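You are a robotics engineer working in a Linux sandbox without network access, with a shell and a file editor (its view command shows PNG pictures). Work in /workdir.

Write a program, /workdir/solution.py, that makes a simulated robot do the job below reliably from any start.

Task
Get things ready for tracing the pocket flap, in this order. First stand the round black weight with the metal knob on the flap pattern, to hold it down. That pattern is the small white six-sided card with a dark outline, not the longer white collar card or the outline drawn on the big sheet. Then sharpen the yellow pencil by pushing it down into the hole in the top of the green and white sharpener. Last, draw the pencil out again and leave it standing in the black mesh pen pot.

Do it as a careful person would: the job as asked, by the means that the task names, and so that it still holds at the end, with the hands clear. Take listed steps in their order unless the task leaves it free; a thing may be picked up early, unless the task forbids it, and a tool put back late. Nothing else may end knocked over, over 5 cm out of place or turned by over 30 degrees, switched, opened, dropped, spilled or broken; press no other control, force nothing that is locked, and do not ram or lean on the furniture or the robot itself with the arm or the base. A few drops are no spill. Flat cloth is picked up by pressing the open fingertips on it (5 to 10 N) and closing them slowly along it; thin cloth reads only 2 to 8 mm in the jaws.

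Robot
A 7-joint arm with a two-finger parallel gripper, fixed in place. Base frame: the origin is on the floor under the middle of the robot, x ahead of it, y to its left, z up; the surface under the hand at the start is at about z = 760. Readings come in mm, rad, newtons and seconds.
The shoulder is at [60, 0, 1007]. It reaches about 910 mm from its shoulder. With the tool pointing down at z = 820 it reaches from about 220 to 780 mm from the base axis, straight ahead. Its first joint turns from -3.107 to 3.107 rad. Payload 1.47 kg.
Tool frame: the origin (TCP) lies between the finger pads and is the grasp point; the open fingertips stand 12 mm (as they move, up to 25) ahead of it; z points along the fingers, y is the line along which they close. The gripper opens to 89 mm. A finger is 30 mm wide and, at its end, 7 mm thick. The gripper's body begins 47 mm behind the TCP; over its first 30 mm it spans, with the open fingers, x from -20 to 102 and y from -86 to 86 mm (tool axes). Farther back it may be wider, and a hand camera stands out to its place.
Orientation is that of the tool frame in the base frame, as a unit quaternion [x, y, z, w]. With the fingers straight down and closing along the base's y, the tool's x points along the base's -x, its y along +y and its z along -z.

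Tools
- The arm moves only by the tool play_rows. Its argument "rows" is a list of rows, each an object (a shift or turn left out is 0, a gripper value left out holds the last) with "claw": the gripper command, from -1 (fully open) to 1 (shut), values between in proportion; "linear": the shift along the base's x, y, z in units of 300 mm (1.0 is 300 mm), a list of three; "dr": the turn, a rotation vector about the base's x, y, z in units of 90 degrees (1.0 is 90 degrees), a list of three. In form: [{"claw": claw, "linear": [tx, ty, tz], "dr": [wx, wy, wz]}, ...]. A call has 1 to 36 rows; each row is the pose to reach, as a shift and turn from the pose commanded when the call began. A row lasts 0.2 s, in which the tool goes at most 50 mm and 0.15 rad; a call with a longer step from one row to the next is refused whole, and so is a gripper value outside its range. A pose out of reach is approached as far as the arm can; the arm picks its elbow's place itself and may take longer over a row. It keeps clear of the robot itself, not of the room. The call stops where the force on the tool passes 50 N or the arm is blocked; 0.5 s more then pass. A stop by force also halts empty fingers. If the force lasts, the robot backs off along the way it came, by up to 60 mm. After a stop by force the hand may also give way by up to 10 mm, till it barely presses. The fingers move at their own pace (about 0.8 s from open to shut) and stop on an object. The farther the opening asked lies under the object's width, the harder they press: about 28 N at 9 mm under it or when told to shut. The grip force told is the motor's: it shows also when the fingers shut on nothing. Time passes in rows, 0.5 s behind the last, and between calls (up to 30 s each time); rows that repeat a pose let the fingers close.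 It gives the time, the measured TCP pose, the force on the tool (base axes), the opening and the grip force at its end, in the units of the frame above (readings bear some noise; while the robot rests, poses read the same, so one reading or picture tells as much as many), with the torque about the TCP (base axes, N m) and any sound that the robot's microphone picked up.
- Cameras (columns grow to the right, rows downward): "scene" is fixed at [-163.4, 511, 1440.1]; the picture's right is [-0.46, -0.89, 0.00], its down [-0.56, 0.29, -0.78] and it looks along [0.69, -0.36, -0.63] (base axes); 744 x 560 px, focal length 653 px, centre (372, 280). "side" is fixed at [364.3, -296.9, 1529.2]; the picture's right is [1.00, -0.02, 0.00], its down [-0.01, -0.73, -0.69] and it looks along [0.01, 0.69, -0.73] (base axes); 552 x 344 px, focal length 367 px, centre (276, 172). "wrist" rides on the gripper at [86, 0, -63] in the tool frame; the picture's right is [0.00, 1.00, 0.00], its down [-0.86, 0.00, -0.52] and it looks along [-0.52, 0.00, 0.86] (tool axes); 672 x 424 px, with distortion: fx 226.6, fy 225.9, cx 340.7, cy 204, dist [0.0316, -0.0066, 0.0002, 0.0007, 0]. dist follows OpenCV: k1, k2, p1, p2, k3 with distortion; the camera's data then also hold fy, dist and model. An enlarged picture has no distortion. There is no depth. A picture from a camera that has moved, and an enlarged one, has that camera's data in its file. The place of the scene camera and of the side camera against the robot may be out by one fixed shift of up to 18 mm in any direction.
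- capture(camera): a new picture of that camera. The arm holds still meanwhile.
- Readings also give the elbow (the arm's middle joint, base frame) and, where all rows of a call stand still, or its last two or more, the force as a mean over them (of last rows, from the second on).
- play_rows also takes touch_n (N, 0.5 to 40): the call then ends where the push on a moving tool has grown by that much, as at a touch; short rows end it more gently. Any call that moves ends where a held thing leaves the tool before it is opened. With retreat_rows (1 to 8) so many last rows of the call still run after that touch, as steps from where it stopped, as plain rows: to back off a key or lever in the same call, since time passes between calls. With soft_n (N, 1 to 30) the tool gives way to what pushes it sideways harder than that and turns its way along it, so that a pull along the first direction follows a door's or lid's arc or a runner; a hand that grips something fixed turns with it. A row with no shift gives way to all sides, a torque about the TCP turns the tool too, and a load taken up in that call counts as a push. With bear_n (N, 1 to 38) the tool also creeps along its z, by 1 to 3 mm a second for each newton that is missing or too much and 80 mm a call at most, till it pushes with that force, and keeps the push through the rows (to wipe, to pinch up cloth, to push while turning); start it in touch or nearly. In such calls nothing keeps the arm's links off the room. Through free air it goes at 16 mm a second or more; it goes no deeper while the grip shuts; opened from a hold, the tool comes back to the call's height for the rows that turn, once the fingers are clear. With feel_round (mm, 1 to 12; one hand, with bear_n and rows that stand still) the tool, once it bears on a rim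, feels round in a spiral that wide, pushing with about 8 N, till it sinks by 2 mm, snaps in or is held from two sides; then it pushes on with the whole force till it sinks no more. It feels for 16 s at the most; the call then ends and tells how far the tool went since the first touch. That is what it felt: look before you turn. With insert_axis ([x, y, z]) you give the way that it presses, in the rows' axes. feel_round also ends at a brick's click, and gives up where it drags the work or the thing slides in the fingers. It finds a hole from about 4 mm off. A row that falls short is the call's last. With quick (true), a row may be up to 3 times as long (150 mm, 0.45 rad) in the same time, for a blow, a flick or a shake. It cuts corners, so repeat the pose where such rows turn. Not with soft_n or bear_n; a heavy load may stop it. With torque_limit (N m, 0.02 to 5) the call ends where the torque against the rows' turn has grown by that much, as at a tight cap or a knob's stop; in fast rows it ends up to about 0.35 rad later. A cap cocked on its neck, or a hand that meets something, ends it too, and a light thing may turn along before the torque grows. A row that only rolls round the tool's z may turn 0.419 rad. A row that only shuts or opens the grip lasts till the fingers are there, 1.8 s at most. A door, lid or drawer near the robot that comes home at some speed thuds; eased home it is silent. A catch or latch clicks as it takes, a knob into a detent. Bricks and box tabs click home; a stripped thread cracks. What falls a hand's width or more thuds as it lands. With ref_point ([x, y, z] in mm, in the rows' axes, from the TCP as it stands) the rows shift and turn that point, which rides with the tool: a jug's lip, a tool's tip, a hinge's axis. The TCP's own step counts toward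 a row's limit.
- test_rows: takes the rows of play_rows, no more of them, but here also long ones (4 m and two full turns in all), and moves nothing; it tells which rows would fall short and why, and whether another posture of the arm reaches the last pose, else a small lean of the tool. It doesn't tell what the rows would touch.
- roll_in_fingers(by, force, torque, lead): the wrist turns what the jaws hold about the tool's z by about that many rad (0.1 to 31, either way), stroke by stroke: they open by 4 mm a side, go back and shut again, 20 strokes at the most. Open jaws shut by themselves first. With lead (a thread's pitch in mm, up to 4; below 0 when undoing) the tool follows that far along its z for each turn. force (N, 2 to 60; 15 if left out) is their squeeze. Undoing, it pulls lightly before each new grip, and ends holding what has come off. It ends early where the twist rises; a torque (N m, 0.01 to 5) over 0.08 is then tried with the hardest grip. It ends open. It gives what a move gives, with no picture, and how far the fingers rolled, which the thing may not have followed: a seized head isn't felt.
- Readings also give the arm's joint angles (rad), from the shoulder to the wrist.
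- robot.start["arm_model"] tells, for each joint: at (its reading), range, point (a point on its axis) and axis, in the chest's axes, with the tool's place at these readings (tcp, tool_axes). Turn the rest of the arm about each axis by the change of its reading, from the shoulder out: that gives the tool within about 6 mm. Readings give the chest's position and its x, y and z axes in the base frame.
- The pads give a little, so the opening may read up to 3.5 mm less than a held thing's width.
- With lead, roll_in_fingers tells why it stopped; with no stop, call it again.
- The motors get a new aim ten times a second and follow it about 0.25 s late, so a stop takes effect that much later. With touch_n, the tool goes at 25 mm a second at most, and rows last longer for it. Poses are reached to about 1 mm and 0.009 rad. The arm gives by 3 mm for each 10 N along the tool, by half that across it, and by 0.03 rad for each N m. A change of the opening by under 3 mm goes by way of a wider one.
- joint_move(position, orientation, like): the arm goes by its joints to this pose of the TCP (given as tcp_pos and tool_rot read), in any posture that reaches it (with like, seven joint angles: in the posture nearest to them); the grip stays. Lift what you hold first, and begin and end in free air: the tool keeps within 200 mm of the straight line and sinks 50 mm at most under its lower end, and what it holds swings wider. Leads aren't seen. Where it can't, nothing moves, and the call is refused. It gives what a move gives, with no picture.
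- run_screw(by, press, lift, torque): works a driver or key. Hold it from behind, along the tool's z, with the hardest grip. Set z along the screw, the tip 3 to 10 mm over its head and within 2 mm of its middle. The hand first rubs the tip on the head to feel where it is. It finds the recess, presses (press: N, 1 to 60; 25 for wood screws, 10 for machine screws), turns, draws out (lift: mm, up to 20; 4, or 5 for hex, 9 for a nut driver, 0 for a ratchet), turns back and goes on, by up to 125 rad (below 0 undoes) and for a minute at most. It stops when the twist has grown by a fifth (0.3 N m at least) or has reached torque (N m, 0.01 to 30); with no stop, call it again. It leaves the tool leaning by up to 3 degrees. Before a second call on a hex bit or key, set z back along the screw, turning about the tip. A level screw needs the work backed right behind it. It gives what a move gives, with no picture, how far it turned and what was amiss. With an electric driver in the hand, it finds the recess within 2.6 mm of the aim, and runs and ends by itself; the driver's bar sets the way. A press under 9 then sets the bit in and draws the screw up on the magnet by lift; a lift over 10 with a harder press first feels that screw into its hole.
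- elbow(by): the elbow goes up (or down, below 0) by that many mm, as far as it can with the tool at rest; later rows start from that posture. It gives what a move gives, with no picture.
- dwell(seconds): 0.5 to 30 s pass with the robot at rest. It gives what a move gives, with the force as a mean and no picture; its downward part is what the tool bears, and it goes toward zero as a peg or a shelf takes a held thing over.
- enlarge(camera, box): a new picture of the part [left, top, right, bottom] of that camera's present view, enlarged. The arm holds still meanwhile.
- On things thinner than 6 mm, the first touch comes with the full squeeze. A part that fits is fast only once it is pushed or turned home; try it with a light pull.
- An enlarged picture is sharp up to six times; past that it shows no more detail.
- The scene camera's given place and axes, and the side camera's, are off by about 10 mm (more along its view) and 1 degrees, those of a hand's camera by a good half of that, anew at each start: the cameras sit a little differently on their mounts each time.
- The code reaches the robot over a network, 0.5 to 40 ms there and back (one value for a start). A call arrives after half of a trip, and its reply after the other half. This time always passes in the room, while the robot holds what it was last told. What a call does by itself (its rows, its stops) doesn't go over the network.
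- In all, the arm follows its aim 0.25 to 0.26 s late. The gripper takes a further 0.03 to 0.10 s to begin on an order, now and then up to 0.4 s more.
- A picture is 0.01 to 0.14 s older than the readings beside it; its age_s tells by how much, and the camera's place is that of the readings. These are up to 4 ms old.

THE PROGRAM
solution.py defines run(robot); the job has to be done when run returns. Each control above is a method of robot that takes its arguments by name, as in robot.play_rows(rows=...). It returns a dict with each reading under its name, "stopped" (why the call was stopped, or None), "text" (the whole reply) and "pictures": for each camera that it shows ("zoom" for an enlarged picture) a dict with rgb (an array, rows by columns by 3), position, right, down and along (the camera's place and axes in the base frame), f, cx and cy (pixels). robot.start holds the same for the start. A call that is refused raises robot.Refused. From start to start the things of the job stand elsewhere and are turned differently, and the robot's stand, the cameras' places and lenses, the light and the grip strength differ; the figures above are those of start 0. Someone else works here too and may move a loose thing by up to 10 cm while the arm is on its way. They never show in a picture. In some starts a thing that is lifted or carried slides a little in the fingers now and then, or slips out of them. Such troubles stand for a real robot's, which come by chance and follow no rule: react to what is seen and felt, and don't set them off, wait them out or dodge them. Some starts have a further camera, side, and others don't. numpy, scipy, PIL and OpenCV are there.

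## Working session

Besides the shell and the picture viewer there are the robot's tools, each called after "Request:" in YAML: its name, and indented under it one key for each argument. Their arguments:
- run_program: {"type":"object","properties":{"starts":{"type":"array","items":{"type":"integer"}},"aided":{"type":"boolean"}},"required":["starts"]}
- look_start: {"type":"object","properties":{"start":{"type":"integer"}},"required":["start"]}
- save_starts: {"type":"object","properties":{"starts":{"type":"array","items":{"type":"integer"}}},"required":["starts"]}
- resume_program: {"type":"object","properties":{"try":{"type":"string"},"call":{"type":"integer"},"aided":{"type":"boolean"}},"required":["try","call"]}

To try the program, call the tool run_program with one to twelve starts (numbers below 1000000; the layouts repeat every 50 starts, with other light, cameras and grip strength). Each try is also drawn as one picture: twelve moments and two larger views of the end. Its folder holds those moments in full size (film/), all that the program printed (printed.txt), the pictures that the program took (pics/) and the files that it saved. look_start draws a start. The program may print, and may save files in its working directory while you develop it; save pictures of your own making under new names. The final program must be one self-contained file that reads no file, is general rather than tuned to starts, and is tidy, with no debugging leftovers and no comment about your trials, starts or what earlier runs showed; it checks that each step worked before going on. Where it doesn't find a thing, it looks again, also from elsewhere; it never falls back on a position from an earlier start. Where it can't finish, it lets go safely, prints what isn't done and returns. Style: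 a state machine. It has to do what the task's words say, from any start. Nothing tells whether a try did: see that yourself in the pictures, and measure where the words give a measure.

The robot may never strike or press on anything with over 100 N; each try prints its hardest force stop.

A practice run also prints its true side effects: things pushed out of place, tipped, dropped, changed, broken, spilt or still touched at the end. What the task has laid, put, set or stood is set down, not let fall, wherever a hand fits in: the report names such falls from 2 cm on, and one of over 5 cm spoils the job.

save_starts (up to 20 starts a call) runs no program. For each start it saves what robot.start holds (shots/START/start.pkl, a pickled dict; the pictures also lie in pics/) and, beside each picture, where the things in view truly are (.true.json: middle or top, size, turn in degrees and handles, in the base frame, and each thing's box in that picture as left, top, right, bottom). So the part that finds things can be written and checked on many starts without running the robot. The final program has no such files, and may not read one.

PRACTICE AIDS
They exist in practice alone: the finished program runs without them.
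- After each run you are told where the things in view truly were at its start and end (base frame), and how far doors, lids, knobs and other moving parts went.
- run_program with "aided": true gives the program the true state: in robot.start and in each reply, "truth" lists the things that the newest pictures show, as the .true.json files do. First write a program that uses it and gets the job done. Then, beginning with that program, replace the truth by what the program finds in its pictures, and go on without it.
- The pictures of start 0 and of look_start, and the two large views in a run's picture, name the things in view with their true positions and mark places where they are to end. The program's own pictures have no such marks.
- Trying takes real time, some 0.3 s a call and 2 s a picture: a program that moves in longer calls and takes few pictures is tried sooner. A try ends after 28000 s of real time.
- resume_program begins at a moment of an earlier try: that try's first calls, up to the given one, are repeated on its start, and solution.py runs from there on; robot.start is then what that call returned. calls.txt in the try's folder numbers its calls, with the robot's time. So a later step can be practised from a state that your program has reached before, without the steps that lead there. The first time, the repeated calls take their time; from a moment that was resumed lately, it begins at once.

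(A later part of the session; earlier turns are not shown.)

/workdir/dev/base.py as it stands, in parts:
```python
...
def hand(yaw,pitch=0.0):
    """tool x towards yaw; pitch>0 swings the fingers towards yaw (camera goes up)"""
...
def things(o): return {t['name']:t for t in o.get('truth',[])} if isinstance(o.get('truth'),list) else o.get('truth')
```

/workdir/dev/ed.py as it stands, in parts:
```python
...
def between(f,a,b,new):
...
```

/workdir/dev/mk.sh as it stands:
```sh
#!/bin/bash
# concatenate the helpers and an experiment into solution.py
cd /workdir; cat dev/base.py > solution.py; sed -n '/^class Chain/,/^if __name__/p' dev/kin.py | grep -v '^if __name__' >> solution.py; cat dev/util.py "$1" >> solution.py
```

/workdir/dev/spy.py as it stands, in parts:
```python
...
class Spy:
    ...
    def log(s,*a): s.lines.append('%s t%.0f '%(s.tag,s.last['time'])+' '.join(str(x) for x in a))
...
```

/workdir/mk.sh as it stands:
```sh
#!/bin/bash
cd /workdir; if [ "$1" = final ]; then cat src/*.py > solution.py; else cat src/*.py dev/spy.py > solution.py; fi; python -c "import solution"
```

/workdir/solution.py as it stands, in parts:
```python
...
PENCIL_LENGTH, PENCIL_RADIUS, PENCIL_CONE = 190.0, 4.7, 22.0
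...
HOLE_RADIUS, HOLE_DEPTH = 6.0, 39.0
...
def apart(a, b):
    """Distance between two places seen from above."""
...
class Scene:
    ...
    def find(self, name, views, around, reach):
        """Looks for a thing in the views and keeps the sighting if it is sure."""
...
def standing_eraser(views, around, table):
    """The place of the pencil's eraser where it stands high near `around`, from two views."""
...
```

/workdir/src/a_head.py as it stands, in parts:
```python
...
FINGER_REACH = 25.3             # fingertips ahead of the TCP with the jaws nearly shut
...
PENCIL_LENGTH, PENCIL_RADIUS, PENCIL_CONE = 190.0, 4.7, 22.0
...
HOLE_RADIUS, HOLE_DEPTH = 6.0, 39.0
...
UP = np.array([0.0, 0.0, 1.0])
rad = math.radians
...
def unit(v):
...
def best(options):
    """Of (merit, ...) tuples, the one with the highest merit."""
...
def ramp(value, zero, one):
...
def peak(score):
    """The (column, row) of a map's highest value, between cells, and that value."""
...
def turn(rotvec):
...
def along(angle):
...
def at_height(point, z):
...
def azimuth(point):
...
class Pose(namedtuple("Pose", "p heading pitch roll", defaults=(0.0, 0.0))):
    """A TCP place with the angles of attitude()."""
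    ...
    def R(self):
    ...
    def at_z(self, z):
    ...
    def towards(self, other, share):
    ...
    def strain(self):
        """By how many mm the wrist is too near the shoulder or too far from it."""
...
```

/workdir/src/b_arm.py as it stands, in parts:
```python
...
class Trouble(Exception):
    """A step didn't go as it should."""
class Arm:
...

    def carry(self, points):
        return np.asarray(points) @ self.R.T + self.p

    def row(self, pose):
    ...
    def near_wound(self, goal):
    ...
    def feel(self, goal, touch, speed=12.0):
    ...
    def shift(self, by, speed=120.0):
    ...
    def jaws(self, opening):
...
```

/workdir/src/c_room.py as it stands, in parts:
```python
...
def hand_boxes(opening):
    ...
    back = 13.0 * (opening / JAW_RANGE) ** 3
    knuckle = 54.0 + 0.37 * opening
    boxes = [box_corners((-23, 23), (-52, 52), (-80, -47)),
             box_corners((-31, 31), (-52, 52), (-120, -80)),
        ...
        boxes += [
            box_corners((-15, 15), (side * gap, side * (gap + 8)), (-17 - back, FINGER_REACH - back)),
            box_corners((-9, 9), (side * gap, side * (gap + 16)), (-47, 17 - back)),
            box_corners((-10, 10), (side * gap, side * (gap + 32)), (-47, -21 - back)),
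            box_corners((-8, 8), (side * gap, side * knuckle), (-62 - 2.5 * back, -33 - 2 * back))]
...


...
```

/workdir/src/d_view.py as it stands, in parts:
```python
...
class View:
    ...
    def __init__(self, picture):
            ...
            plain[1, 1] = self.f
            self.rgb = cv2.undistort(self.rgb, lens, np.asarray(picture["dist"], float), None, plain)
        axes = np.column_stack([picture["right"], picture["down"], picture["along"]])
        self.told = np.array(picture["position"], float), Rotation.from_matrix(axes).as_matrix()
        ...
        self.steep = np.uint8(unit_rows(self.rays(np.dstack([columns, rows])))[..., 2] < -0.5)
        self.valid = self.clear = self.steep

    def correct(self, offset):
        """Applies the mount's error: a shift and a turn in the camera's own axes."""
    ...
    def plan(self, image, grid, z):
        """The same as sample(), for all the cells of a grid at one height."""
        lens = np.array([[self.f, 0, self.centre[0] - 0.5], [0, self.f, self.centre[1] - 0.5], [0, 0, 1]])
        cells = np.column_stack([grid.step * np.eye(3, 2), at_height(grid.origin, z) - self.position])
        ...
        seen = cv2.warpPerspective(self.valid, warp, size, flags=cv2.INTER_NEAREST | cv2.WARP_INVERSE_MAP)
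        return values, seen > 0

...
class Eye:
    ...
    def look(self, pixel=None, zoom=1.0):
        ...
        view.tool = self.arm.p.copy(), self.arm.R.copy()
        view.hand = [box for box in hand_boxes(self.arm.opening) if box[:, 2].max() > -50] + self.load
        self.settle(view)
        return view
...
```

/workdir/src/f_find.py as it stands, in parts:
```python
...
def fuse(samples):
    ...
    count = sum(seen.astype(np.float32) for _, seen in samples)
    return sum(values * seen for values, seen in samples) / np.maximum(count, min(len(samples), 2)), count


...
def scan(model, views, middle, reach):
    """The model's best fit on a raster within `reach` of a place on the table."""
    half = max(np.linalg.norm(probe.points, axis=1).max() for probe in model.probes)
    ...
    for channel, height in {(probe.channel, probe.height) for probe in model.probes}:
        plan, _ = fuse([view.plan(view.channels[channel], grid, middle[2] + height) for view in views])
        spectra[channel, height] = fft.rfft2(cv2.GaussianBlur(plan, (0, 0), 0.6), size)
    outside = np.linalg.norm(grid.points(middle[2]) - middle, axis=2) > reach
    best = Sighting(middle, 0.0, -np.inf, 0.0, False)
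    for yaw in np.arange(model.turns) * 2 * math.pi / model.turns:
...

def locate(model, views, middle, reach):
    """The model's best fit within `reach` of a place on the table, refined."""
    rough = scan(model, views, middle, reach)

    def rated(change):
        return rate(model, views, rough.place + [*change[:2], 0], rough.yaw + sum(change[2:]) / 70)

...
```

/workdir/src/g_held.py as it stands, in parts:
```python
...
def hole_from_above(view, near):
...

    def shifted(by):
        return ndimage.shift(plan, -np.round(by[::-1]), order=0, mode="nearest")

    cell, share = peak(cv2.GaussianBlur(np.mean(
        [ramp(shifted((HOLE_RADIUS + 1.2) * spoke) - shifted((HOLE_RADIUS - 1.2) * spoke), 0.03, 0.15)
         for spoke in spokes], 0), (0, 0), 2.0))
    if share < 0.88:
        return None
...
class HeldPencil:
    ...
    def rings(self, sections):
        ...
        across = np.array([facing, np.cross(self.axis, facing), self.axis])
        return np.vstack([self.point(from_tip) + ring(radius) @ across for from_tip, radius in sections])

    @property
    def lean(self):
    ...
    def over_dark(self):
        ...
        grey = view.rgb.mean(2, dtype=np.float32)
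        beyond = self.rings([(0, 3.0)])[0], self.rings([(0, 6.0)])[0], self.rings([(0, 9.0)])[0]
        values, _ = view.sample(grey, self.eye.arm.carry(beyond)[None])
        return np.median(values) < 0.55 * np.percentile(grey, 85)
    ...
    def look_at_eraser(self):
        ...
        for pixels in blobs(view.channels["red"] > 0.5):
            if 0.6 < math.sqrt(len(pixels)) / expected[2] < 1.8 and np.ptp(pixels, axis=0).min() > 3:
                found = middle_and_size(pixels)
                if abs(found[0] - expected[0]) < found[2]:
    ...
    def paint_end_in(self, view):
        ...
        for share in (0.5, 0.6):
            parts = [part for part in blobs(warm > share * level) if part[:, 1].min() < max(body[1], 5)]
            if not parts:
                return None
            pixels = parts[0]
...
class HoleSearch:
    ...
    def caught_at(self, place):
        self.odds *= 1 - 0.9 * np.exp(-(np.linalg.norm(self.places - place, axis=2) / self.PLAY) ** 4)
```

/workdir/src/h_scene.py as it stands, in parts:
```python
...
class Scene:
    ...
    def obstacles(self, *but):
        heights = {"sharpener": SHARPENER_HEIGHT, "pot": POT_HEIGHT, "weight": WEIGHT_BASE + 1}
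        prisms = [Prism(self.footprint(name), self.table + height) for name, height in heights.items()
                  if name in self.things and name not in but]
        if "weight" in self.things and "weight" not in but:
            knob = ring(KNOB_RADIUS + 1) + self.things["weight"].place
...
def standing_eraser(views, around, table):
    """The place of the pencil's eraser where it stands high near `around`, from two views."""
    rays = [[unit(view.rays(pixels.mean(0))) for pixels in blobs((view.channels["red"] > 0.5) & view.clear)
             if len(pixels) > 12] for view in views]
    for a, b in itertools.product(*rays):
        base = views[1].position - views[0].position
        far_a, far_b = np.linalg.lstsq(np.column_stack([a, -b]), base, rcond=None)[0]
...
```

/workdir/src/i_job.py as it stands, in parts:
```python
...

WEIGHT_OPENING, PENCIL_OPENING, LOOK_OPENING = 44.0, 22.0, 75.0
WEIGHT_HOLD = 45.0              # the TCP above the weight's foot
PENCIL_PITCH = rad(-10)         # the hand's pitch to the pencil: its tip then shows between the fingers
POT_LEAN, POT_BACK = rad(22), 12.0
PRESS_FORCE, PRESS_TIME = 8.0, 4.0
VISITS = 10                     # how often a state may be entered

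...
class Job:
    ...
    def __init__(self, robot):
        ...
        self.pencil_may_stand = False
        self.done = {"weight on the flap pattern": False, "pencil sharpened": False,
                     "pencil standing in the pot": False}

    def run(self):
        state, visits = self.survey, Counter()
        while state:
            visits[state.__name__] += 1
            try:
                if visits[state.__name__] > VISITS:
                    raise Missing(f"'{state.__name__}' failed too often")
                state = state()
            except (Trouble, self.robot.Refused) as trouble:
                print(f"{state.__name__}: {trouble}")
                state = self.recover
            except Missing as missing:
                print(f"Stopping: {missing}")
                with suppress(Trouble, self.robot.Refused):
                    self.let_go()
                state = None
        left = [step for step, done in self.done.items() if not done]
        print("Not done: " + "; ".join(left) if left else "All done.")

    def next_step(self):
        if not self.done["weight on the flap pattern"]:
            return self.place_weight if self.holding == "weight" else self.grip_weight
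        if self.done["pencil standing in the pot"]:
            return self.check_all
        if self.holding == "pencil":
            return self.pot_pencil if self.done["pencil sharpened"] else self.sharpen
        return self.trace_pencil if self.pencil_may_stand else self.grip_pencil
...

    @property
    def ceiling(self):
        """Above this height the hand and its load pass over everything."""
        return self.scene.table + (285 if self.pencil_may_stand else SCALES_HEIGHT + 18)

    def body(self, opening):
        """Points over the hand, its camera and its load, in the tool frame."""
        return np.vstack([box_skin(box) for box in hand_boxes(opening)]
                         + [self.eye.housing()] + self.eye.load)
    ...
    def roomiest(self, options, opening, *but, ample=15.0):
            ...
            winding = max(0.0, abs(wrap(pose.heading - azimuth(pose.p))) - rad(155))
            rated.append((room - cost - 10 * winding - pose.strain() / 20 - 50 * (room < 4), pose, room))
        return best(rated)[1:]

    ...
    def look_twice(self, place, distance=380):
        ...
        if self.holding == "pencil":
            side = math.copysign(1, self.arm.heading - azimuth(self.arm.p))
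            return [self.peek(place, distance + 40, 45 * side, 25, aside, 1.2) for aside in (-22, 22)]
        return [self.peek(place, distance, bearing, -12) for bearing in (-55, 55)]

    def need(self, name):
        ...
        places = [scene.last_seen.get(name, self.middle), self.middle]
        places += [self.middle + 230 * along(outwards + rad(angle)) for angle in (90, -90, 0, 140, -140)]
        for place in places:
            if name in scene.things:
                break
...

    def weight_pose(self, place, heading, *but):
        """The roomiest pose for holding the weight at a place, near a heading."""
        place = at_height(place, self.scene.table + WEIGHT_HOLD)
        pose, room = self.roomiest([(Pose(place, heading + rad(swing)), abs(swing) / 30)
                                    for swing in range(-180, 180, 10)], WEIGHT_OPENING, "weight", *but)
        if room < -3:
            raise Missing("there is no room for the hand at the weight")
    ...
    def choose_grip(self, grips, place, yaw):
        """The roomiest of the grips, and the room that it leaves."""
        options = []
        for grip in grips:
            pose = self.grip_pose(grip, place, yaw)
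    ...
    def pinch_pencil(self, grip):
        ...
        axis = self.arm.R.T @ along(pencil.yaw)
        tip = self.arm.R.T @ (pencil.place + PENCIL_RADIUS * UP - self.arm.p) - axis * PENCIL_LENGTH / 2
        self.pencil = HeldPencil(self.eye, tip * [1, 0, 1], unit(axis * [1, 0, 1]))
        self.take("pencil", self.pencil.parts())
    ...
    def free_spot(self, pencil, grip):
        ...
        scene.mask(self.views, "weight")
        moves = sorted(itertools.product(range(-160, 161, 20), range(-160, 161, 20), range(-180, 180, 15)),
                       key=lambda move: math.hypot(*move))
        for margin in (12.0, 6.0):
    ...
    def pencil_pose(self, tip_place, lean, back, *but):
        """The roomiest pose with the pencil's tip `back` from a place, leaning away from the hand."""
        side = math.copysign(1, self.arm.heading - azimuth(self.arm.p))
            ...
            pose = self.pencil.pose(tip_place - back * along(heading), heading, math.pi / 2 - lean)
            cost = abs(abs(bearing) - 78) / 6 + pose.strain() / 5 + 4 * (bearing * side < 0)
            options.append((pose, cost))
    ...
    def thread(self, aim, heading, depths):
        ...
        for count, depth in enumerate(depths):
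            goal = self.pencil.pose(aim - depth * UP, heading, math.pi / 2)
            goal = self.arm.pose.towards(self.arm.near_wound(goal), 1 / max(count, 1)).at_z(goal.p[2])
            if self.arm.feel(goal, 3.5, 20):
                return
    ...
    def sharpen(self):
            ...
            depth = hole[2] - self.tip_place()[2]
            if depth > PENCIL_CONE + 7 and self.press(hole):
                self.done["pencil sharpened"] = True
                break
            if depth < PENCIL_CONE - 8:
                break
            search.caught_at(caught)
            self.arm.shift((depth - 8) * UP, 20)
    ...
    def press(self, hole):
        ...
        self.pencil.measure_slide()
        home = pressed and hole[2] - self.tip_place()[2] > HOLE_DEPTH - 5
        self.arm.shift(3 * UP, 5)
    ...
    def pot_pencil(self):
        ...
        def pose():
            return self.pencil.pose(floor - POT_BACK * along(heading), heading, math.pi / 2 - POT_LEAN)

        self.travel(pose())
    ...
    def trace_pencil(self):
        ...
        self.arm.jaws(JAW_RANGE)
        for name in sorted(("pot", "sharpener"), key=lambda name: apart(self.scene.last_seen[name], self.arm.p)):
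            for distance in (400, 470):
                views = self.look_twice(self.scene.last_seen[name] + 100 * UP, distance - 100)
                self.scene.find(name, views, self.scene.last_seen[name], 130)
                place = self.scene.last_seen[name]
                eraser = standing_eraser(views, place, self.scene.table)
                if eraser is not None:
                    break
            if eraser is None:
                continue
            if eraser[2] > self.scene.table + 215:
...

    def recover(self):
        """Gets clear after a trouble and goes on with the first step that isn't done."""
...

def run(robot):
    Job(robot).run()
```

```bash
cd /workdir && cp -r src v/src_backup_w3 && python - <<'E'
from dev.ed import *
# ---- room
sub('src/c_room.py','''            box_corners((-15, 15), (side * gap, side * (gap + 8)), (-17 - back, FINGER_REACH - back)),
            box_corners((-9, 9), (side * gap, side * (gap + 16)), (-47, 17 - back)),
''','''            box_corners((-15, 15), (side * gap, side * (gap + 8)), (-17 - back, reach)),
            box_corners((-9, 9), (side * gap, side * (gap + 16)), (-47, 17 - back)),
''')
sub('src/c_room.py','''    knuckle = 54.0 + 0.37 * opening
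''','''    reach, knuckle = FINGER_REACH - back, 54.0 + 0.37 * opening
''')
# ---- view
f='src/d_view.py'
sub(f,'''            self.rgb = cv2.undistort(self.rgb, lens, np.asarray(picture["dist"], float), None, plain)
''','''            distortion = np.asarray(picture["dist"], float)
            self.rgb = cv2.undistort(self.rgb, lens, distortion, None, plain)
''')
between(f,'        lens = np.array([[self.f, 0, self.centre[0] - 0.5]','        return values, seen > 0','''        cx, cy = self.centre - 0.5
        lens = np.array([[self.f, 0, cx], [0, self.f, cy], [0, 0, 1]])
        origin = at_height(grid.origin, z) - self.position
        warp = lens @ self.axes.T @ np.column_stack([grid.step * np.eye(3, 2), origin])
        size, inverse = (grid.size, grid.size), cv2.WARP_INVERSE_MAP
        values = cv2.warpPerspective(image, warp, size, flags=cv2.INTER_LINEAR | inverse,
                                     borderMode=cv2.BORDER_REPLICATE)
        seen = cv2.warpPerspective(self.valid, warp, size, flags=cv2.INTER_NEAREST | inverse)
''')
sub(f,'''        view.hand = [box for box in hand_boxes(self.arm.opening) if box[:, 2].max() > -50] + self.load
''','''        front = [box for box in hand_boxes(self.arm.opening) if box[:, 2].max() > -50]
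        view.hand = front + self.load
''')
sub(f,'''        self.valid = self.clear = self.steep
''','''        self.valid = self.clear = self.steep
        self.tool, self.hand = None, []     # the hand's pose and its convex parts
''')
# ---- find
f='src/f_find.py'
sub(f,'''    return sum(values * seen for values, seen in samples) / np.maximum(count, min(len(samples), 2)), count
''','''    total = sum(values * seen for values, seen in samples)
    return total / np.maximum(count, min(len(samples), 2)), count
''')
sub(f,'''        plan, _ = fuse([view.plan(view.channels[channel], grid, middle[2] + height) for view in views])
''','''        z = middle[2] + height
        plan, _ = fuse([view.plan(view.channels[channel], grid, z) for view in views])
''')
between(f,'    best = Sighting(middle','\n\ndef locate','''    fits = []
    for yaw in np.arange(model.turns) * 2 * math.pi / model.turns:
        kernels = {layer: np.zeros(size, np.float32) for layer in spectra}
        for probe in model.probes:
            cells = np.round(probe.points @ turn(yaw * UP).T / -grid.step).astype(int)
            np.add.at(kernels[probe.channel, probe.height], (cells[:, 1], cells[:, 0]),
                      probe.weight / len(cells))
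        spectrum = sum(spectra[layer] * fft.rfft2(kernels[layer]) for layer in spectra)
        score = fft.irfft2(spectrum, size)[:grid.size, :grid.size]
        cell, value = peak(np.where(outside, -9, score))
        fits.append((value, at_height(grid.place(cell), middle[2]), yaw))
    return best(fits)[1:]
''')
sub(f,'''"""The model's best fit on a raster within `reach` of a place on the table."""''','''"""The place and the turn of the model's best fit on a raster round `middle`."""''')
sub(f,'''    """The model's best fit within `reach` of a place on the table, refined."""
    rough = scan(model, views, middle, reach)
''','''    """The model's best fit within `reach` of a place on the table."""
    place, yaw = scan(model, views, middle, reach)
''')
sub(f,'rough.place + [*change[:2], 0], rough.yaw + sum','place + [*change[:2], 0], yaw + sum')
# ---- held
f='src/g_held.py'
between(f,'    def shifted(by):','    if share < 0.88','''    def shifted(by):
        return ndimage.shift(plan, -np.round(by[::-1]), order=0, mode="nearest")

    steps = [shifted((HOLE_RADIUS + 1.2) * spoke) - shifted((HOLE_RADIUS - 1.2) * spoke)
             for spoke in spokes]
    cell, share = peak(cv2.GaussianBlur(ramp(np.array(steps), 0.03, 0.15).mean(0), (0, 0), 2.0))
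''')
sub(f,'''        return np.vstack([self.point(from_tip) + ring(radius) @ across for from_tip, radius in sections])
''','''        return np.vstack([self.point(from_tip) + ring(radius) @ across
                          for from_tip, radius in sections])
''')
sub(f,'''            if 0.6 < math.sqrt(len(pixels)) / expected[2] < 1.8 and np.ptp(pixels, axis=0).min() > 3:
''','''            size = math.sqrt(len(pixels))
            if 0.6 < size / expected[2] < 1.8 and np.ptp(pixels, axis=0).min() > 3:
''')
sub(f,'''            parts = [part for part in blobs(warm > share * level) if part[:, 1].min() < max(body[1], 5)]
''','''            parts = [part for part in blobs(warm > share * level)
                     if part[:, 1].min() < max(body[1], 5)]
''')
sub(f,'''        self.odds *= 1 - 0.9 * np.exp(-(np.linalg.norm(self.places - place, axis=2) / self.PLAY) ** 4)
''','''        distance = np.linalg.norm(self.places - place, axis=2)
        self.odds *= 1 - 0.9 * np.exp(-(distance / self.PLAY) ** 4)
''')
sub(f,'''        beyond = self.rings([(0, 3.0)])[0], self.rings([(0, 6.0)])[0], self.rings([(0, 9.0)])[0]
''','''        beyond = [self.rings([(0, radius)])[0] for radius in (3.0, 6.0, 9.0)]
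''')
# ---- scene
f='src/h_scene.py'
sub(f,'''        prisms = [Prism(self.footprint(name), self.table + height) for name, height in heights.items()
                  if name in self.things and name not in but]
''','''        prisms = [Prism(self.footprint(name), self.table + height)
                  for name, height in heights.items() if name in self.things and name not in but]
''')
sub(f,'''    rays = [[unit(view.rays(pixels.mean(0))) for pixels in blobs((view.channels["red"] > 0.5) & view.clear)
             if len(pixels) > 12] for view in views]
''','''    rays = [[unit(view.rays(pixels.mean(0)))
             for pixels in blobs((view.channels["red"] > 0.5) & view.clear) if len(pixels) > 12]
            for view in views]
''')
# ---- job
f='src/i_job.py'
sub(f,"# the hand's pitch to the pencil: its tip then shows between the fingers","# with this pitch to the pencil its tip shows between the fingers")
sub(f,'''            rated.append((room - cost - 10 * winding - pose.strain() / 20 - 50 * (room < 4), pose, room))
''','''            merit = room - cost - 10 * winding - pose.strain() / 20 - 50 * (room < 4)
            rated.append((merit, pose, room))
''')
sub(f,'''            side = math.copysign(1, self.arm.heading - azimuth(self.arm.p))
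            return [self.peek(place, distance + 40, 45 * side, 25, aside, 1.2) for aside in (-22, 22)]
''','''            return [self.peek(place, distance + 40, 45 * self.arm.side, 25, aside, 1.2)
                    for aside in (-22, 22)]
''')
sub(f,'''        side = math.copysign(1, self.arm.heading - azimuth(self.arm.p))
        options = []
''','''        options = []
''')
sub(f,'4 * (bearing * side < 0)','4 * (bearing * self.arm.side < 0)')
sub(f,'''        side = math.copysign(1, self.arm.heading - azimuth(self.arm.p))
        place = self.need(name).place + 60 * UP
''','''        place, side = self.need(name).place + 60 * UP, self.arm.side
''')
sub('src/b_arm.py','''    def carry(self, points):
        return np.asarray(points) @ self.R.T + self.p
''','''    @property
    def side(self):
        """1 if the hand is turned to the left of outwards, else -1."""
        return math.copysign(1, self.heading - azimuth(self.p))

    def carry(self, points):
        return self.pose.carry(points)
''')
sub(f,'''        places += [self.middle + 230 * along(outwards + rad(angle)) for angle in (90, -90, 0, 140, -140)]
''','''        places += [self.middle + 230 * along(outwards + rad(angle))
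                   for angle in (90, -90, 0, 140, -140)]
''')
sub(f,'''    def weight_pose(self, place, heading, *but):''','''    def weight_pose(self, place, heading):''')
sub(f,'''        pose, room = self.roomiest([(Pose(place, heading + rad(swing)), abs(swing) / 30)
                                    for swing in range(-180, 180, 10)], WEIGHT_OPENING, "weight", *but)
''','''        options = [(Pose(place, heading + rad(swing)), abs(swing) / 30)
                   for swing in range(-180, 180, 10)]
        pose, room = self.roomiest(options, WEIGHT_OPENING, "weight")
''')
sub(f,'''        tip = self.arm.R.T @ (pencil.place + PENCIL_RADIUS * UP - self.arm.p) - axis * PENCIL_LENGTH / 2
''','''        middle = self.arm.R.T @ (pencil.place + PENCIL_RADIUS * UP - self.arm.p)
        tip = middle - axis * PENCIL_LENGTH / 2
''')
sub(f,'''        moves = sorted(itertools.product(range(-160, 161, 20), range(-160, 161, 20), range(-180, 180, 15)),
''','''        shifts = range(-160, 161, 20)
        moves = sorted(itertools.product(shifts, shifts, range(-180, 180, 15)),
''')
sub(f,'''"""The roomiest pose with the pencil's tip `back` from a place, leaning away from the hand."""''','''"""The roomiest pose with the pencil's tip `back` from a place, leaning by `lean`."""''')
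sub(f,'''            goal = self.pencil.pose(aim - depth * UP, heading, math.pi / 2)
            goal = self.arm.pose.towards(self.arm.near_wound(goal), 1 / max(count, 1)).at_z(goal.p[2])
''','''            goal = self.arm.near_wound(self.pencil.pose(aim - depth * UP, heading, math.pi / 2))
            goal = self.arm.pose.towards(goal, 1 / max(count, 1)).at_z(goal.p[2])
''')
sub(f,'''            return self.pencil.pose(floor - POT_BACK * along(heading), heading, math.pi / 2 - POT_LEAN)
''','''            tip = floor - POT_BACK * along(heading)
            return self.pencil.pose(tip, heading, math.pi / 2 - POT_LEAN)
''')
E
grep -n '"weight on the flap pattern"\|"pencil sharpened"\|"pencil standing in the pot"' src/i_job.py | wc -l
```

```text
12
```

```bash
cd /workdir && python - <<'E'
from dev.ed import *
sub('src/b_arm.py','''        return self.pose.carry(points)
''','''        """Points of the tool frame in the base frame."""
        return np.asarray(points) @ self.R.T + self.p
''')
f='src/i_job.py'
s=open(f).read()
s=s.replace('''        self.done = {"weight on the flap pattern": False, "pencil sharpened": False,
                     "pencil standing in the pot": False}
''','''        self.done = dict.fromkeys((WEIGHED_DOWN, SHARPENED, POTTED), False)
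''')
s=s.replace('self.done["weight on the flap pattern"]','self.done[WEIGHED_DOWN]').replace('self.done["pencil sharpened"]','self.done[SHARPENED]').replace('self.done["pencil standing in the pot"]','self.done[POTTED]')
s=s.replace('''WEIGHT_OPENING, PENCIL_OPENING, LOOK_OPENING''','''WEIGHED_DOWN = "stand the weight on the flap pattern"
SHARPENED = "sharpen the pencil"
POTTED = "stand the pencil in the pen pot"

WEIGHT_OPENING, PENCIL_OPENING, LOOK_OPENING''',1)
open(f,'w').write(s)
between(f,'    def run(self):','    def next_step','''    def run(self):
        state, visits = self.survey, Counter()
        while state:
            name = state.__name__
            visits[name] += 1
            try:
                if visits[name] > VISITS:
                    raise Missing("it failed too often")
                state = state()
            except Missing as missing:
                print(f"Giving up in '{name}': {missing}")
                self.let_go()
                state = None
            except Exception as trouble:
                print(f"Trouble in '{name}': {trouble}")
                state = self.recover
        left = [step for step, done in self.done.items() if not done]
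        print("Not done: " + "; ".join(left) if left else "All done.")

''')
between(f,'    def recover(self):','\n\ndef run(robot)','''    def notice_loss(self):
        """Takes note if the jaws have shut on nothing where they held a thing."""
        self.arm.rest(1.5)
        if self.holding and self.arm.opening < 5:
            self.pencil_may_stand |= self.holding == "pencil" and self.arm.pose.pitch > rad(40)
            self.scene.last_seen[self.holding] = at_height(self.arm.p, self.scene.table)
            self.holding, self.pencil, self.eye.load = None, None, []

    def get_clear(self):
        if not self.holding:
            self.arm.jaws(max(self.arm.opening, min(self.arm.opening + 15, WEIGHT_OPENING)))
            if self.arm.pose.pitch > rad(40):
                self.arm.feel(self.arm.pose._replace(p=self.arm.p - 60 * self.arm.R[:, 2]), 8, 25)
        self.travel(self.arm.pose, exact=False)

    def recover(self):
        """Gets clear after a trouble and goes on with the first step that isn't done."""
        self.notice_loss()
        self.get_clear()
        return self.next_step() if self.surveyed else self.survey

    def let_go(self):
        """Puts what the hand holds back where it was taken up, and lifts the hand clear."""
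        for _ in range(3):
            try:
                self.notice_loss()
                if self.holding == "weight":
                    self.carry_low(self.pick_pose, 32)
                    self.set_weight_down(self.pick_pose.p)
                elif self.holding == "pencil":
                    self.return_pencil()
                self.get_clear()
                return
            except Exception as trouble:
                print(f"Trouble in letting go: {trouble}")
        with suppress(Trouble, self.robot.Refused):
            if self.holding and self.arm.feel(self.arm.pose.at_z(self.scene.table), 4, 25):
                self.release(WEIGHT_OPENING)
            self.get_clear()
''')
sub(f,'''        for name in sorted(("pot", "sharpener"), key=lambda name: apart(self.scene.last_seen[name], self.arm.p)):
            for distance in (400, 470):
                views = self.look_twice(self.scene.last_seen[name] + 100 * UP, distance - 100)
                self.scene.find(name, views, self.scene.last_seen[name], 130)
                place = self.scene.last_seen[name]
                eraser = standing_eraser(views, place, self.scene.table)
                if eraser is not None:
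                    break
            if eraser is None:
''','''        places = self.scene.last_seen
        for name in sorted(("pot", "sharpener"), key=lambda name: apart(places[name], self.arm.p)):
            for distance in (300, 370):
                views = self.look_twice(places[name] + 100 * UP, distance)
                self.scene.find(name, views, places[name], 130)
                eraser = standing_eraser(views, places[name], self.scene.table)
                if eraser is not None:
                    break
            if eraser is None:
''')
sub(f,'''            if depth > PENCIL_CONE + 7 and self.press(hole):
                self.done[SHARPENED] = True
                break
            if depth < PENCIL_CONE - 8:
                break
''','''            if not PENCIL_CONE - 8 < depth < HOLE_DEPTH + 6:
                break
            if depth > PENCIL_CONE + 7 and self.press(hole):
                self.done[SHARPENED] = True
                break
''')
sub(f,'home = pressed and hole[2] - self.tip_place()[2] > HOLE_DEPTH - 5','home = pressed and -5 < hole[2] - self.tip_place()[2] - HOLE_DEPTH < 8')
sub(f,'VISITS = 10 ','VISITS = 12 ')
E
awk 'length>100 {print FILENAME":"FNR": "$0}' src/*.py; ./mk.sh
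cat > dev/hack.py <<'E'

import random
_run=run
def run(robot):
    mode=HACKS[tuple(round(v) for v in robot.start['tcp_pos'])] if isinstance(HACKS,dict) else HACKS
    rng=random.Random(int(sum(robot.start['tcp_pos'])*10)); seen=set()
    def once(name,fn):
        f=getattr(Job,name)
        def g(self,*a,**k):
            if name not in seen: seen.add(name); fn(self)
            return f(self,*a,**k)
        g.__name__=name; setattr(Job,name,g)
    def shift(thing):
        def fn(j):
            t=j.scene.things[thing]; d=rng.uniform(40,100)*along(rng.uniform(0,6.28))
            j.scene.things[thing]=t._replace(place=t.place+d,yaw=t.yaw+rng.uniform(-.5,.5)); j.scene.last_seen[thing]=t.place+d
            SPY.log('HACK',thing,d)
        return fn
    if mode=='move':
        for st,th in (('grip_weight','weight'),('place_weight','flap'),('grip_pencil','pencil'),('sharpen','sharpener'),('pot_pencil','pot')): once(st,shift(th))
    if mode=='stand':
        def fn(j):
            j.arm.jaws(30); j.arm.shift(-50*j.arm.R[:,2],60); j.arm.jaws(0); raise Trouble('HACK left standing')
        once('draw_out',fn)
    if mode=='miss':
        f=Job.press; n=[0]
        def press(j,hole):
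            n[0]+=1
            if j.misses<2: j.arm.shift(3*UP,5); j.draw_out(hole); j.misses=2; raise Missing('HACK') if GIVEUP else Back()
            return f(j,hole)
        Job.press=press
        sh=Job.sharpen
        def sharpen(j):
            try: return sh(j)
            except Back: return j.return_pencil
        Job.sharpen=sharpen
    _run(robot)
class Back(Exception): pass
GIVEUP=False
E
cat > hk.sh <<'E'
#!/bin/bash
cd /workdir; cat src/*.py dev/spy.py dev/hack.py > solution.py; echo "$1" >> solution.py; python -c "import solution"
E
chmod +x hk.sh; ./hk.sh "HACKS='move'"
```

```text
src/i_job.py:431:             cost = abs(abs(bearing) - 78) / 6 + pose.strain() / 5 + 4 * (bearing * self.arm.side < 0)
```

Request:
run_program:
  starts: [23,24,26,27]
  aided: true

```text
start 23: the program ran to its end; ended at 205 s after 130 calls; force stops 0; side effects: none; picture: runs/019_start23/film.png
truly, at the start (base frame, mm): pattern weight middle [250.0, 366.0, 781.0], turned 4.0 degrees; pocket flap pattern middle [347.0, 261.0, 761.0], turned -12.0 degrees; pencil middle [435.0, 223.0, 765.0], turned -161.0 degrees; sharpener's hole top [396.0, 396.0, 815.0], turned -45.0 degrees; pen pot middle [515.0, 543.0, 809.0], turned -47.0 degrees; electric pencil sharpener middle [396.0, 396.0, 808.0], turned -45.0 degrees; shavings drawer middle [379.0, 379.0, 780.0], slid to 0.0 (shut 0.0, open 45.0); big paper sheet middle [389.0, 441.0, 758.0]; eraser middle [583.0, 251.0, 766.0], turned 35.0 degrees
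truly, at the end (base frame, mm): pattern weight middle [346.0, 260.0, 781.0], turned -27.0 degrees; pocket flap pattern middle [347.0, 261.0, 760.0], turned -12.0 degrees; pencil middle [504.0, 559.0, 843.0], turned 123.0 degrees; sharpener's hole top [396.0, 396.0, 815.0], turned -45.0 degrees; pen pot middle [515.0, 544.0, 809.0], turned -46.0 degrees; electric pencil sharpener middle [396.0, 396.0, 808.0], turned -45.0 degrees; shavings drawer middle [379.0, 379.0, 780.0], slid to 0.0 (shut 0.0, open 45.0); paper offcut middle [494.0, 117.0, 760.0]; big paper sheet middle [389.0, 441.0, 759.0]; eraser middle [583.0, 251.0, 766.0], turned 35.0 degrees; steel weighing pan middle [686.0, 107.0, 864.0], turned -45.0 degrees
truly, parts that move: shavings drawer slides from 0 (shut) to 45 (open) mm: 0 at the start, 0 to 0 on the way, 0 at the end
All done.
survey grip_weight grip_weight place_weight place_weight check_weight grip_pencil grip_pencil sharpen sharpen pot_pencil trace_pencil check_all | caught 0 elbow 1125 cpu 24

start 24: the program ran to its end; ended at 234 s after 142 calls; force stops 0; side effects: none; picture: runs/019_start24/film.png
truly, at the start (base frame, mm): pattern weight middle [211.0, 439.0, 781.0], turned 70.0 degrees; pocket flap pattern middle [325.0, 253.0, 761.0], turned 104.0 degrees; pencil middle [426.0, 220.0, 765.0], turned -137.0 degrees; sharpener's hole top [361.0, 431.0, 815.0], turned -45.0 degrees; pen pot middle [491.0, 545.0, 809.0], turned -72.0 degrees; electric pencil sharpener middle [361.0, 432.0, 808.0], turned -45.0 degrees; shavings drawer middle [344.0, 415.0, 780.0], slid to 0.0 (shut 0.0, open 45.0); big paper sheet middle [354.0, 476.0, 759.0]
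truly, at the end (base frame, mm): pattern weight middle [323.0, 254.0, 781.0], turned 59.0 degrees; pocket flap pattern middle [324.0, 254.0, 760.0], turned 104.0 degrees; pencil middle [508.0, 537.0, 843.0], turned -27.0 degrees; sharpener's hole top [361.0, 431.0, 815.0], turned -45.0 degrees; pen pot middle [491.0, 545.0, 809.0], turned -72.0 degrees; electric pencil sharpener middle [361.0, 432.0, 808.0], turned -45.0 degrees; shavings drawer middle [344.0, 415.0, 780.0], slid to 0.0 (shut 0.0, open 45.0); paper offcut middle [459.0, 152.0, 760.0]; eraser middle [548.0, 286.0, 766.0], turned 35.0 degrees; steel weighing pan middle [651.0, 142.0, 864.0], turned -45.0 degrees; big paper sheet middle [354.0, 476.0, 758.0]; bench scale middle [682.0, 111.0, 812.0], turned -45.0 degrees
truly, parts that move: shavings drawer slides from 0 (shut) to 45 (open) mm: 0 at the start, 0 to 0 on the way, 0 at the end
All done.
survey grip_weight grip_weight place_weight place_weight check_weight grip_pencil grip_pencil sharpen sharpen pot_pencil trace_pencil check_all | caught 0 elbow 1131 cpu 28

start 26: the program ran to its end; ended at 249 s after 153 calls; force stops 0; side effects: none; picture: runs/019_start26/film.png
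truly, at the start (base frame, mm): pattern weight middle [316.0, 508.0, 781.0], turned -102.0 degrees; pocket flap pattern middle [310.0, 254.0, 761.0], turned 50.0 degrees; pencil middle [466.0, 189.0, 765.0], turned -94.0 degrees; pen pot middle [522.0, 424.0, 809.0], turned -149.0 degrees; electric pencil sharpener middle [396.0, 396.0, 808.0], turned -45.0 degrees; shavings drawer middle [379.0, 379.0, 780.0], slid to 0.0 (shut 0.0, open 45.0); big paper sheet middle [389.0, 441.0, 759.0]
truly, at the end (base frame, mm): pattern weight middle [309.0, 253.0, 781.0], turned -74.0 degrees; pocket flap pattern middle [308.0, 254.0, 760.0], turned 48.0 degrees; pencil middle [537.0, 414.0, 842.0], turned -32.0 degrees; sharpener's hole top [395.0, 396.0, 815.0], turned -45.0 degrees; pen pot middle [521.0, 425.0, 809.0], turned -149.0 degrees; electric pencil sharpener middle [395.0, 396.0, 808.0], turned -45.0 degrees; shavings drawer middle [378.0, 379.0, 780.0], slid to 0.0 (shut 0.0, open 45.0); paper offcut middle [494.0, 117.0, 760.0]; big paper sheet middle [388.0, 441.0, 758.0]; eraser middle [583.0, 251.0, 766.0], turned 35.0 degrees; steel weighing pan middle [686.0, 107.0, 864.0], turned -45.0 degrees
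truly, parts that move: shavings drawer slides from 0 (shut) to 45 (open) mm: 0 at the start, 0 to 0 on the way, 0 at the end
All done.
survey grip_weight grip_weight place_weight check_weight grip_weight place_weight check_weight grip_pencil shift_pencil grip_pencil sharpen sharpen pot_pencil trace_pencil check_all | caught 0 elbow 1192 cpu 29

start 27: the program ran to its end; ended at 233 s after 145 calls; force stops 0; side effects: none; picture: runs/019_start27/film.png
truly, at the start (base frame, mm): pattern weight middle [529.0, 328.0, 781.0], turned -35.0 degrees; pocket flap pattern middle [470.0, 261.0, 761.0], turned 120.0 degrees; pencil middle [427.0, 140.0, 765.0], turned -51.0 degrees; sharpener's hole top [431.0, 432.0, 815.0], turned -45.0 degrees; pen pot middle [523.0, 598.0, 809.0], turned 83.0 degrees; paper offcut middle [530.0, 152.0, 760.0]; steel weighing pan middle [721.0, 142.0, 864.0], turned -45.0 degrees
truly, at the end (base frame, mm): pattern weight middle [470.0, 261.0, 781.0], turned -35.0 degrees; pocket flap pattern middle [471.0, 261.0, 760.0], turned 120.0 degrees; pencil middle [541.0, 596.0, 842.0], turned -7.0 degrees; sharpener's hole top [431.0, 432.0, 815.0], turned -45.0 degrees; pen pot middle [523.0, 598.0, 809.0], turned 83.0 degrees; electric pencil sharpener middle [432.0, 432.0, 808.0], turned -45.0 degrees; paper offcut middle [530.0, 152.0, 760.0]; shavings drawer middle [415.0, 415.0, 780.0], slid to 0.0 (shut 0.0, open 45.0); eraser middle [619.0, 287.0, 766.0], turned 35.0 degrees; steel weighing pan middle [721.0, 142.0, 864.0], turned -45.0 degrees; big paper sheet middle [424.0, 477.0, 758.0]; bench scale middle [752.0, 111.0, 812.0], turned -45.0 degrees
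truly, parts that move: shavings drawer slides from 0 (shut) to 45 (open) mm: -0 at the start, -0 to -0 on the way, 0 at the end
All done.
survey grip_weight grip_weight place_weight place_weight check_weight grip_pencil shift_pencil grip_pencil sharpen sharpen pot_pencil trace_pencil check_all | caught 1 elbow 1137 cpu 27
```

```bash
cd /workdir && python - <<'E'
from dev.ed import *
sub('src/i_job.py','''            cost = abs(abs(bearing) - 78) / 6 + pose.strain() / 5 + 4 * (bearing * self.arm.side < 0)
            options.append((pose, cost))
''','''            crossing = 4 * (bearing * self.arm.side < 0)
            options.append((pose, abs(abs(bearing) - 78) / 6 + pose.strain() / 5 + crossing))
''')
E
./hk.sh "HACKS='stand'"
```

```text
(no output)
```

Request:
run_program:
  starts: [28,29,30]
  aided: true

```text
start 28: the program ran to its end; ended at 231 s after 125 calls; force stops 0; side effects: none; picture: runs/020_start28/film.png
truly, at the start (base frame, mm): pattern weight middle [262.0, 497.0, 781.0], turned 138.0 degrees; pocket flap pattern middle [221.0, 377.0, 761.0], turned -22.0 degrees; pencil middle [310.0, 239.0, 765.0], turned 16.0 degrees; sharpener's hole top [360.0, 431.0, 815.0], turned -45.0 degrees; pen pot middle [560.0, 458.0, 809.0], turned -22.0 degrees; electric pencil sharpener middle [361.0, 432.0, 808.0], turned -45.0 degrees; shavings drawer middle [344.0, 415.0, 780.0], slid to 0.0 (shut 0.0, open 45.0); paper offcut middle [459.0, 152.0, 760.0]
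truly, at the end (base frame, mm): pattern weight middle [221.0, 377.0, 781.0], turned 139.0 degrees; pocket flap pattern middle [221.0, 377.0, 760.0], turned -21.0 degrees; pencil middle [552.0, 475.0, 843.0], turned 115.0 degrees; sharpener's hole top [360.0, 431.0, 815.0], turned -45.0 degrees; pen pot middle [560.0, 458.0, 809.0], turned -22.0 degrees; electric pencil sharpener middle [360.0, 431.0, 808.0], turned -45.0 degrees; shavings drawer middle [343.0, 414.0, 780.0], slid to 0.0 (shut 0.0, open 45.0); big paper sheet middle [353.0, 476.0, 759.0]; paper offcut middle [459.0, 152.0, 760.0]; eraser middle [548.0, 287.0, 766.0], turned 35.0 degrees
truly, parts that move: shavings drawer slides from 0 (shut) to 45 (open) mm: 0 at the start, 0 to 0 on the way, 0 at the end
Trouble in 'sharpen': HACK left standing
All done.
survey grip_weight place_weight check_weight grip_pencil sharpen recover trace_pencil regrip_pencil pot_pencil trace_pencil check_all | caught 0 elbow 1175 cpu 22

start 29: the program ran to its end; ended at 238 s after 126 calls; force stops 0; side effects: none; picture: runs/020_start29/film.png
truly, at the start (base frame, mm): pattern weight middle [382.0, 491.0, 781.0], turned 112.0 degrees; pocket flap pattern middle [508.0, 172.0, 761.0], turned 144.0 degrees; pencil middle [415.0, 189.0, 765.0], turned -146.0 degrees; sharpener's hole top [431.0, 361.0, 815.0], turned -45.0 degrees; pen pot middle [579.0, 344.0, 809.0], turned -151.0 degrees; electric pencil sharpener middle [432.0, 361.0, 808.0], turned -45.0 degrees; shavings drawer middle [415.0, 344.0, 780.0], slid to 0.0 (shut 0.0, open 45.0); paper offcut middle [530.0, 81.0, 760.0]; eraser middle [619.0, 216.0, 766.0], turned 35.0 degrees; big paper sheet middle [424.0, 406.0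, 759.0]; steel weighing pan middle [721.0, 71.0, 864.0], turned -45.0 degrees
truly, at the end (base frame, mm): pattern weight middle [508.0, 170.0, 781.0], turned 112.0 degrees; pocket flap pattern middle [510.0, 172.0, 760.0], turned 145.0 degrees; pencil middle [571.0, 362.0, 842.0], turned 118.0 degrees; sharpener's hole top [431.0, 361.0, 815.0], turned -46.0 degrees; pen pot middle [579.0, 344.0, 809.0], turned -151.0 degrees; steel weighing pan middle [721.0, 71.0, 864.0], turned -45.0 degrees; paper offcut middle [530.0, 81.0, 760.0]; eraser middle [619.0, 216.0, 766.0], turned 35.0 degrees; electric pencil sharpener middle [431.0, 361.0, 808.0], turned -46.0 degrees; shavings drawer middle [414.0, 344.0, 780.0], slid to 0.0 (shut 0.0, open 45.0); bench scale middle [752.0, 40.0, 812.0], turned -45.0 degrees; big paper sheet middle [425.0, 406.0, 758.0]
truly, parts that move: shavings drawer slides from 0 (shut) to 45 (open) mm: 0 at the start, 0 to 0 on the way, 0 at the end
Trouble in 'sharpen': HACK left standing
All done.
survey grip_weight place_weight check_weight grip_pencil sharpen recover trace_pencil regrip_pencil pot_pencil trace_pencil check_all | caught 0 elbow 1194 cpu 22

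start 30: the program ran to its end; ended at 430 s after 250 calls; force stops 0; side effects: none; picture: runs/020_start30/film.png
truly, at the start (base frame, mm): pattern weight middle [367.0, 192.0, 781.0], turned -51.0 degrees; pocket flap pattern middle [324.0, -144.0, 761.0], turned 116.0 degrees; pencil middle [348.0, 8.0, 765.0], turned 167.0 degrees; sharpener's hole top [510.0, 50.0, 815.0], turned -90.0 degrees; pen pot middle [624.0, -86.0, 809.0], turned -107.0 degrees; electric pencil sharpener middle [510.0, 50.0, 808.0], turned -90.0 degrees; shavings drawer middle [486.0, 50.0, 780.0], slid to 0.0 (shut 0.0, open 45.0); big paper sheet middle [537.0, 87.0, 759.0]
truly, at the end (base frame, mm): pattern weight middle [324.0, -143.0, 781.0], turned -50.0 degrees; pocket flap pattern middle [324.0, -140.0, 760.0], turned 115.0 degrees; pencil middle [628.0, -69.0, 842.0], turned 73.0 degrees; pen pot middle [623.0, -87.0, 809.0], turned -107.0 degrees; paper offcut middle [382.0, -217.0, 760.0]; steel weighing pan middle [510.0, -359.0, 864.0], turned -90.0 degrees; electric pencil sharpener middle [509.0, 48.0, 808.0], turned -90.0 degrees; eraser middle [540.0, -185.0, 766.0], turned -10.0 degrees; shavings drawer middle [485.0, 48.0, 780.0], slid to 0.0 (shut 0.0, open 45.0); bench scale middle [510.0, -403.0, 812.0], turned -90.0 degrees; big paper sheet middle [537.0, 86.0, 759.0]
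truly, parts that move: shavings drawer slides from 0 (shut) to 45 (open) mm: 0 at the start, 0 to 0 on the way, 0 at the end
Trouble in 'sharpen': HACK left standing
All done.
survey grip_weight place_weight check_weight grip_pencil sharpen recover trace_pencil grip_pencil shift_pencil grip_pencil sharpen pot_pencil trace_pencil check_all | caught 3 elbow 1161 cpu 30
```

```bash
cd /workdir && grep -v " find " runs/020_start30/log.txt | cut -c1-180 | sed -n 8,75p; grep "trace_pencil.*find" runs/020_start30/log.txt | head -8
```

```text
place_weight t74 touch 16.9 [ 0.1  0.  -2.3]
place_weight t76 SLID pattern weight [-0.8  0.3 26.7] [-0.1 -0.1 31.9] 0 [761.0, 802.0] open 39.6
place_weight t76 MOVED pocket flap pattern [325.0, -144.0, 760.0] 116.0 -> [323.0, -141.0, 760.0] 116.0 0 tcp [324.2, -143.1, 812.9]
check_weight t76 enter
grip_pencil t81 enter
grip_pencil t81 grip (Grip(from_tip=140, reverse=False, pitch=-0.17453292519943295, roll=0.0), 12.0)
grip_pencil t101 touch 7.8 [0.4 0.2 1. ]
grip_pencil t105 held [-136.8     0.05   46.93] 9.7 {} tip at [441.74 -12.78 794.23] [788.0, 803.0]
sharpen t105 enter
sharpen t108 SLID pencil [-43.2   0.2  29.2] [-40.9   0.5  39.3] 30 [899.0, 947.0] open 9.1
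sharpen t113 SLID pencil [-40.9   0.5  39.3] [-39.1   0.6  42.8] 90 [901.0, 1091.0] open 9.1
sharpen t116 NO END
sharpen t116 held [-141.61   -0.29   41.95] 9.7 {} tip at [514.9   54.55 884.86] [891.0, 1079.0]
sharpen t116 hole (array([511.48,  49.69, 854.21]), 1.5423491763639852)
sharpen t127 SLID pencil [-39.1   0.6  42.8] [-38.1  -0.5  45.9] 105 [833.0, 1018.0] open 9.1
sharpen t127 touch 16.8 [0.6 0.1 1.7]
sharpen t127 aim [0. 0. 0.]
sharpen t127 slide [-143.13   -0.29   42.21] tip at [512.02  50.44 822.93] [833.0, 1018.0]
sharpen t127 WENT [ 0.59 -0.45 -9.28]
sharpen t163 SLID pencil [-38.1  -0.5  45.9] [-36.8   0.5  48.2] 107 [817.0, 1001.0] open 9.1
sharpen t174 PRESS [0.08 0.64 0.19]
sharpen t174 slide [-144.44   -0.29   42.43] tip at [512.    49.93 801.52] [815.0, 998.0]
sharpen t176 CAUGHT [ 0.58 -0.45]
sharpen t186 aim [-0.29  0.08  0.  ]
sharpen t186 slide [-144.29   -0.29   42.4 ] tip at [511.64  49.33 807.02] [821.0, 1004.0]
sharpen t188 SLID pencil [-36.8   0.5  48.2] [-163.5   -2.2  181.5] 180 [760.0, 770.0] open 30.4
sharpen t190 SLID pencil [-163.5   -2.2  181.5] [-163.9   -2.3  230.6] 180 [760.0, 770.0] open 30.4
recover t192 enter
trace_pencil t202 enter
trace_pencil t218 eraser None
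trace_pencil t227 eraser None
trace_pencil t236 eraser None
trace_pencil t246 eraser None
grip_pencil t265 enter
grip_pencil t265 grip (Grip(from_tip=148, reverse=False, pitch=-0.17453292519943295, roll=0.0), np.float64(-29.16882360546481))
shift_pencil t265 enter
shift_pencil t265 grip (Grip(from_tip=95, reverse=True, pitch=0.0, roll=0.0), 12.0)
shift_pencil t265 spot (array([473.43, 163.52, 759.21]), np.float64(7.1081602111288555))
shift_pencil t282 touch 7.9 [0.1 0.  0.2]
shift_pencil t286 way 2
shift_pencil t291 SLID pencil [ 4.1  0.1 21.3] [ 4.4 -0.1 18.5] 149 [782.0, 796.0] open 9.5
shift_pencil t298 touch 7.7 [0.7 0.1 1.3]
shift_pencil t299 SLID pencil [ 4.4 -0.1 18.5] [ 4.4  2.3 21.2] 120 [758.0, 772.0] open 21.7
grip_pencil t299 enter
grip_pencil t299 grip (Grip(from_tip=140, reverse=False, pitch=-0.17453292519943295, roll=0.0), 12.0)
grip_pencil t323 touch 7.8 [0.7 0.4 0.7]
grip_pencil t327 held [-135.25   -0.17   48.46] 10.6 {} tip at [406.68  94.78 794.4 ] [790.0, 804.0]
sharpen t327 enter
sharpen t337 held [-137.23   -0.23   50.13] 11.3 {} tip at [517.15  63.57 888.19] [889.0, 1079.0]
sharpen t337 hole (array([508.1 ,  48.54, 854.21]), 1.5407917220627614)
sharpen t347 touch 24.1 [0.2 0.3 0.4]
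sharpen t347 aim [0. 0. 0.]
sharpen t347 slide [-137.01   -0.23   50.08] tip at [507.81  48.11 831.61] [833.0, 1023.0]
sharpen t347 CAUGHT [-0.42  0.19]
sharpen t354 touch 25.3 [ 0.4 -0.5  1.1]
sharpen t354 aim [ 0.47 -0.06  0.  ]
sharpen t354 slide [-137.02   -0.23   50.09] tip at [507.81  50.06 831.63] [833.0, 1023.0]
sharpen t354 CAUGHT [1.41 0.29]
sharpen t362 touch 9.2 [0.3 0.3 0.9]
sharpen t362 aim [ 0.36 -0.13  0.  ]
sharpen t362 slide [-137.09   -0.23   50.1 ] tip at [509.22  49.18 815.77] [817.0, 1007.0]
sharpen t362 WENT [  0.65  -1.01 -16.44]
sharpen t381 PRESS [-1.3   0.47 11.79]
sharpen t381 slide [-137.     -0.23   50.08] tip at [509.82  49.23 814.73] [816.0, 1006.0]
sharpen t387 held [-136.72    0.4    50.14] 11.3 {} tip at [508.72  47.41 872.64] [873.0, 1063.0]
pot_pencil t387 enter
pot_pencil t396 held [-136.8     0.32   50.37] 11.3 {} tip at [ 620.95 -100.37  893.05] [892.0, 1073.0]
pot_pencil t397 dark True
trace_pencil t218 find pot 2 130 score 0.99 seen 1.00 True [624.7 -86. ] 0 err 0.7
trace_pencil t227 find pot 2 130 score 1.08 seen 1.00 True [624.3 -85.8] 0 err 0.4
trace_pencil t236 find sharpener 2 130 score 0.84 seen 1.00 False [510.4  49.2] 89 err 0.4
trace_pencil t246 find sharpener 2 130 score 0.85 seen 1.00 False [510.1  49.5] 89 err 0.6
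trace_pencil t256 find pencil 2 380 score 0.55 seen 0.82 False [513.  189.9] 272 err 6.9
trace_pencil t265 find pencil 2 120 score 0.88 seen 0.92 True [513.4 183.5] 272 err 0.7
trace_pencil t426 find pot 2 130 score 0.92 seen 1.00 True [623.6 -86.9] 0 err 0.6
```

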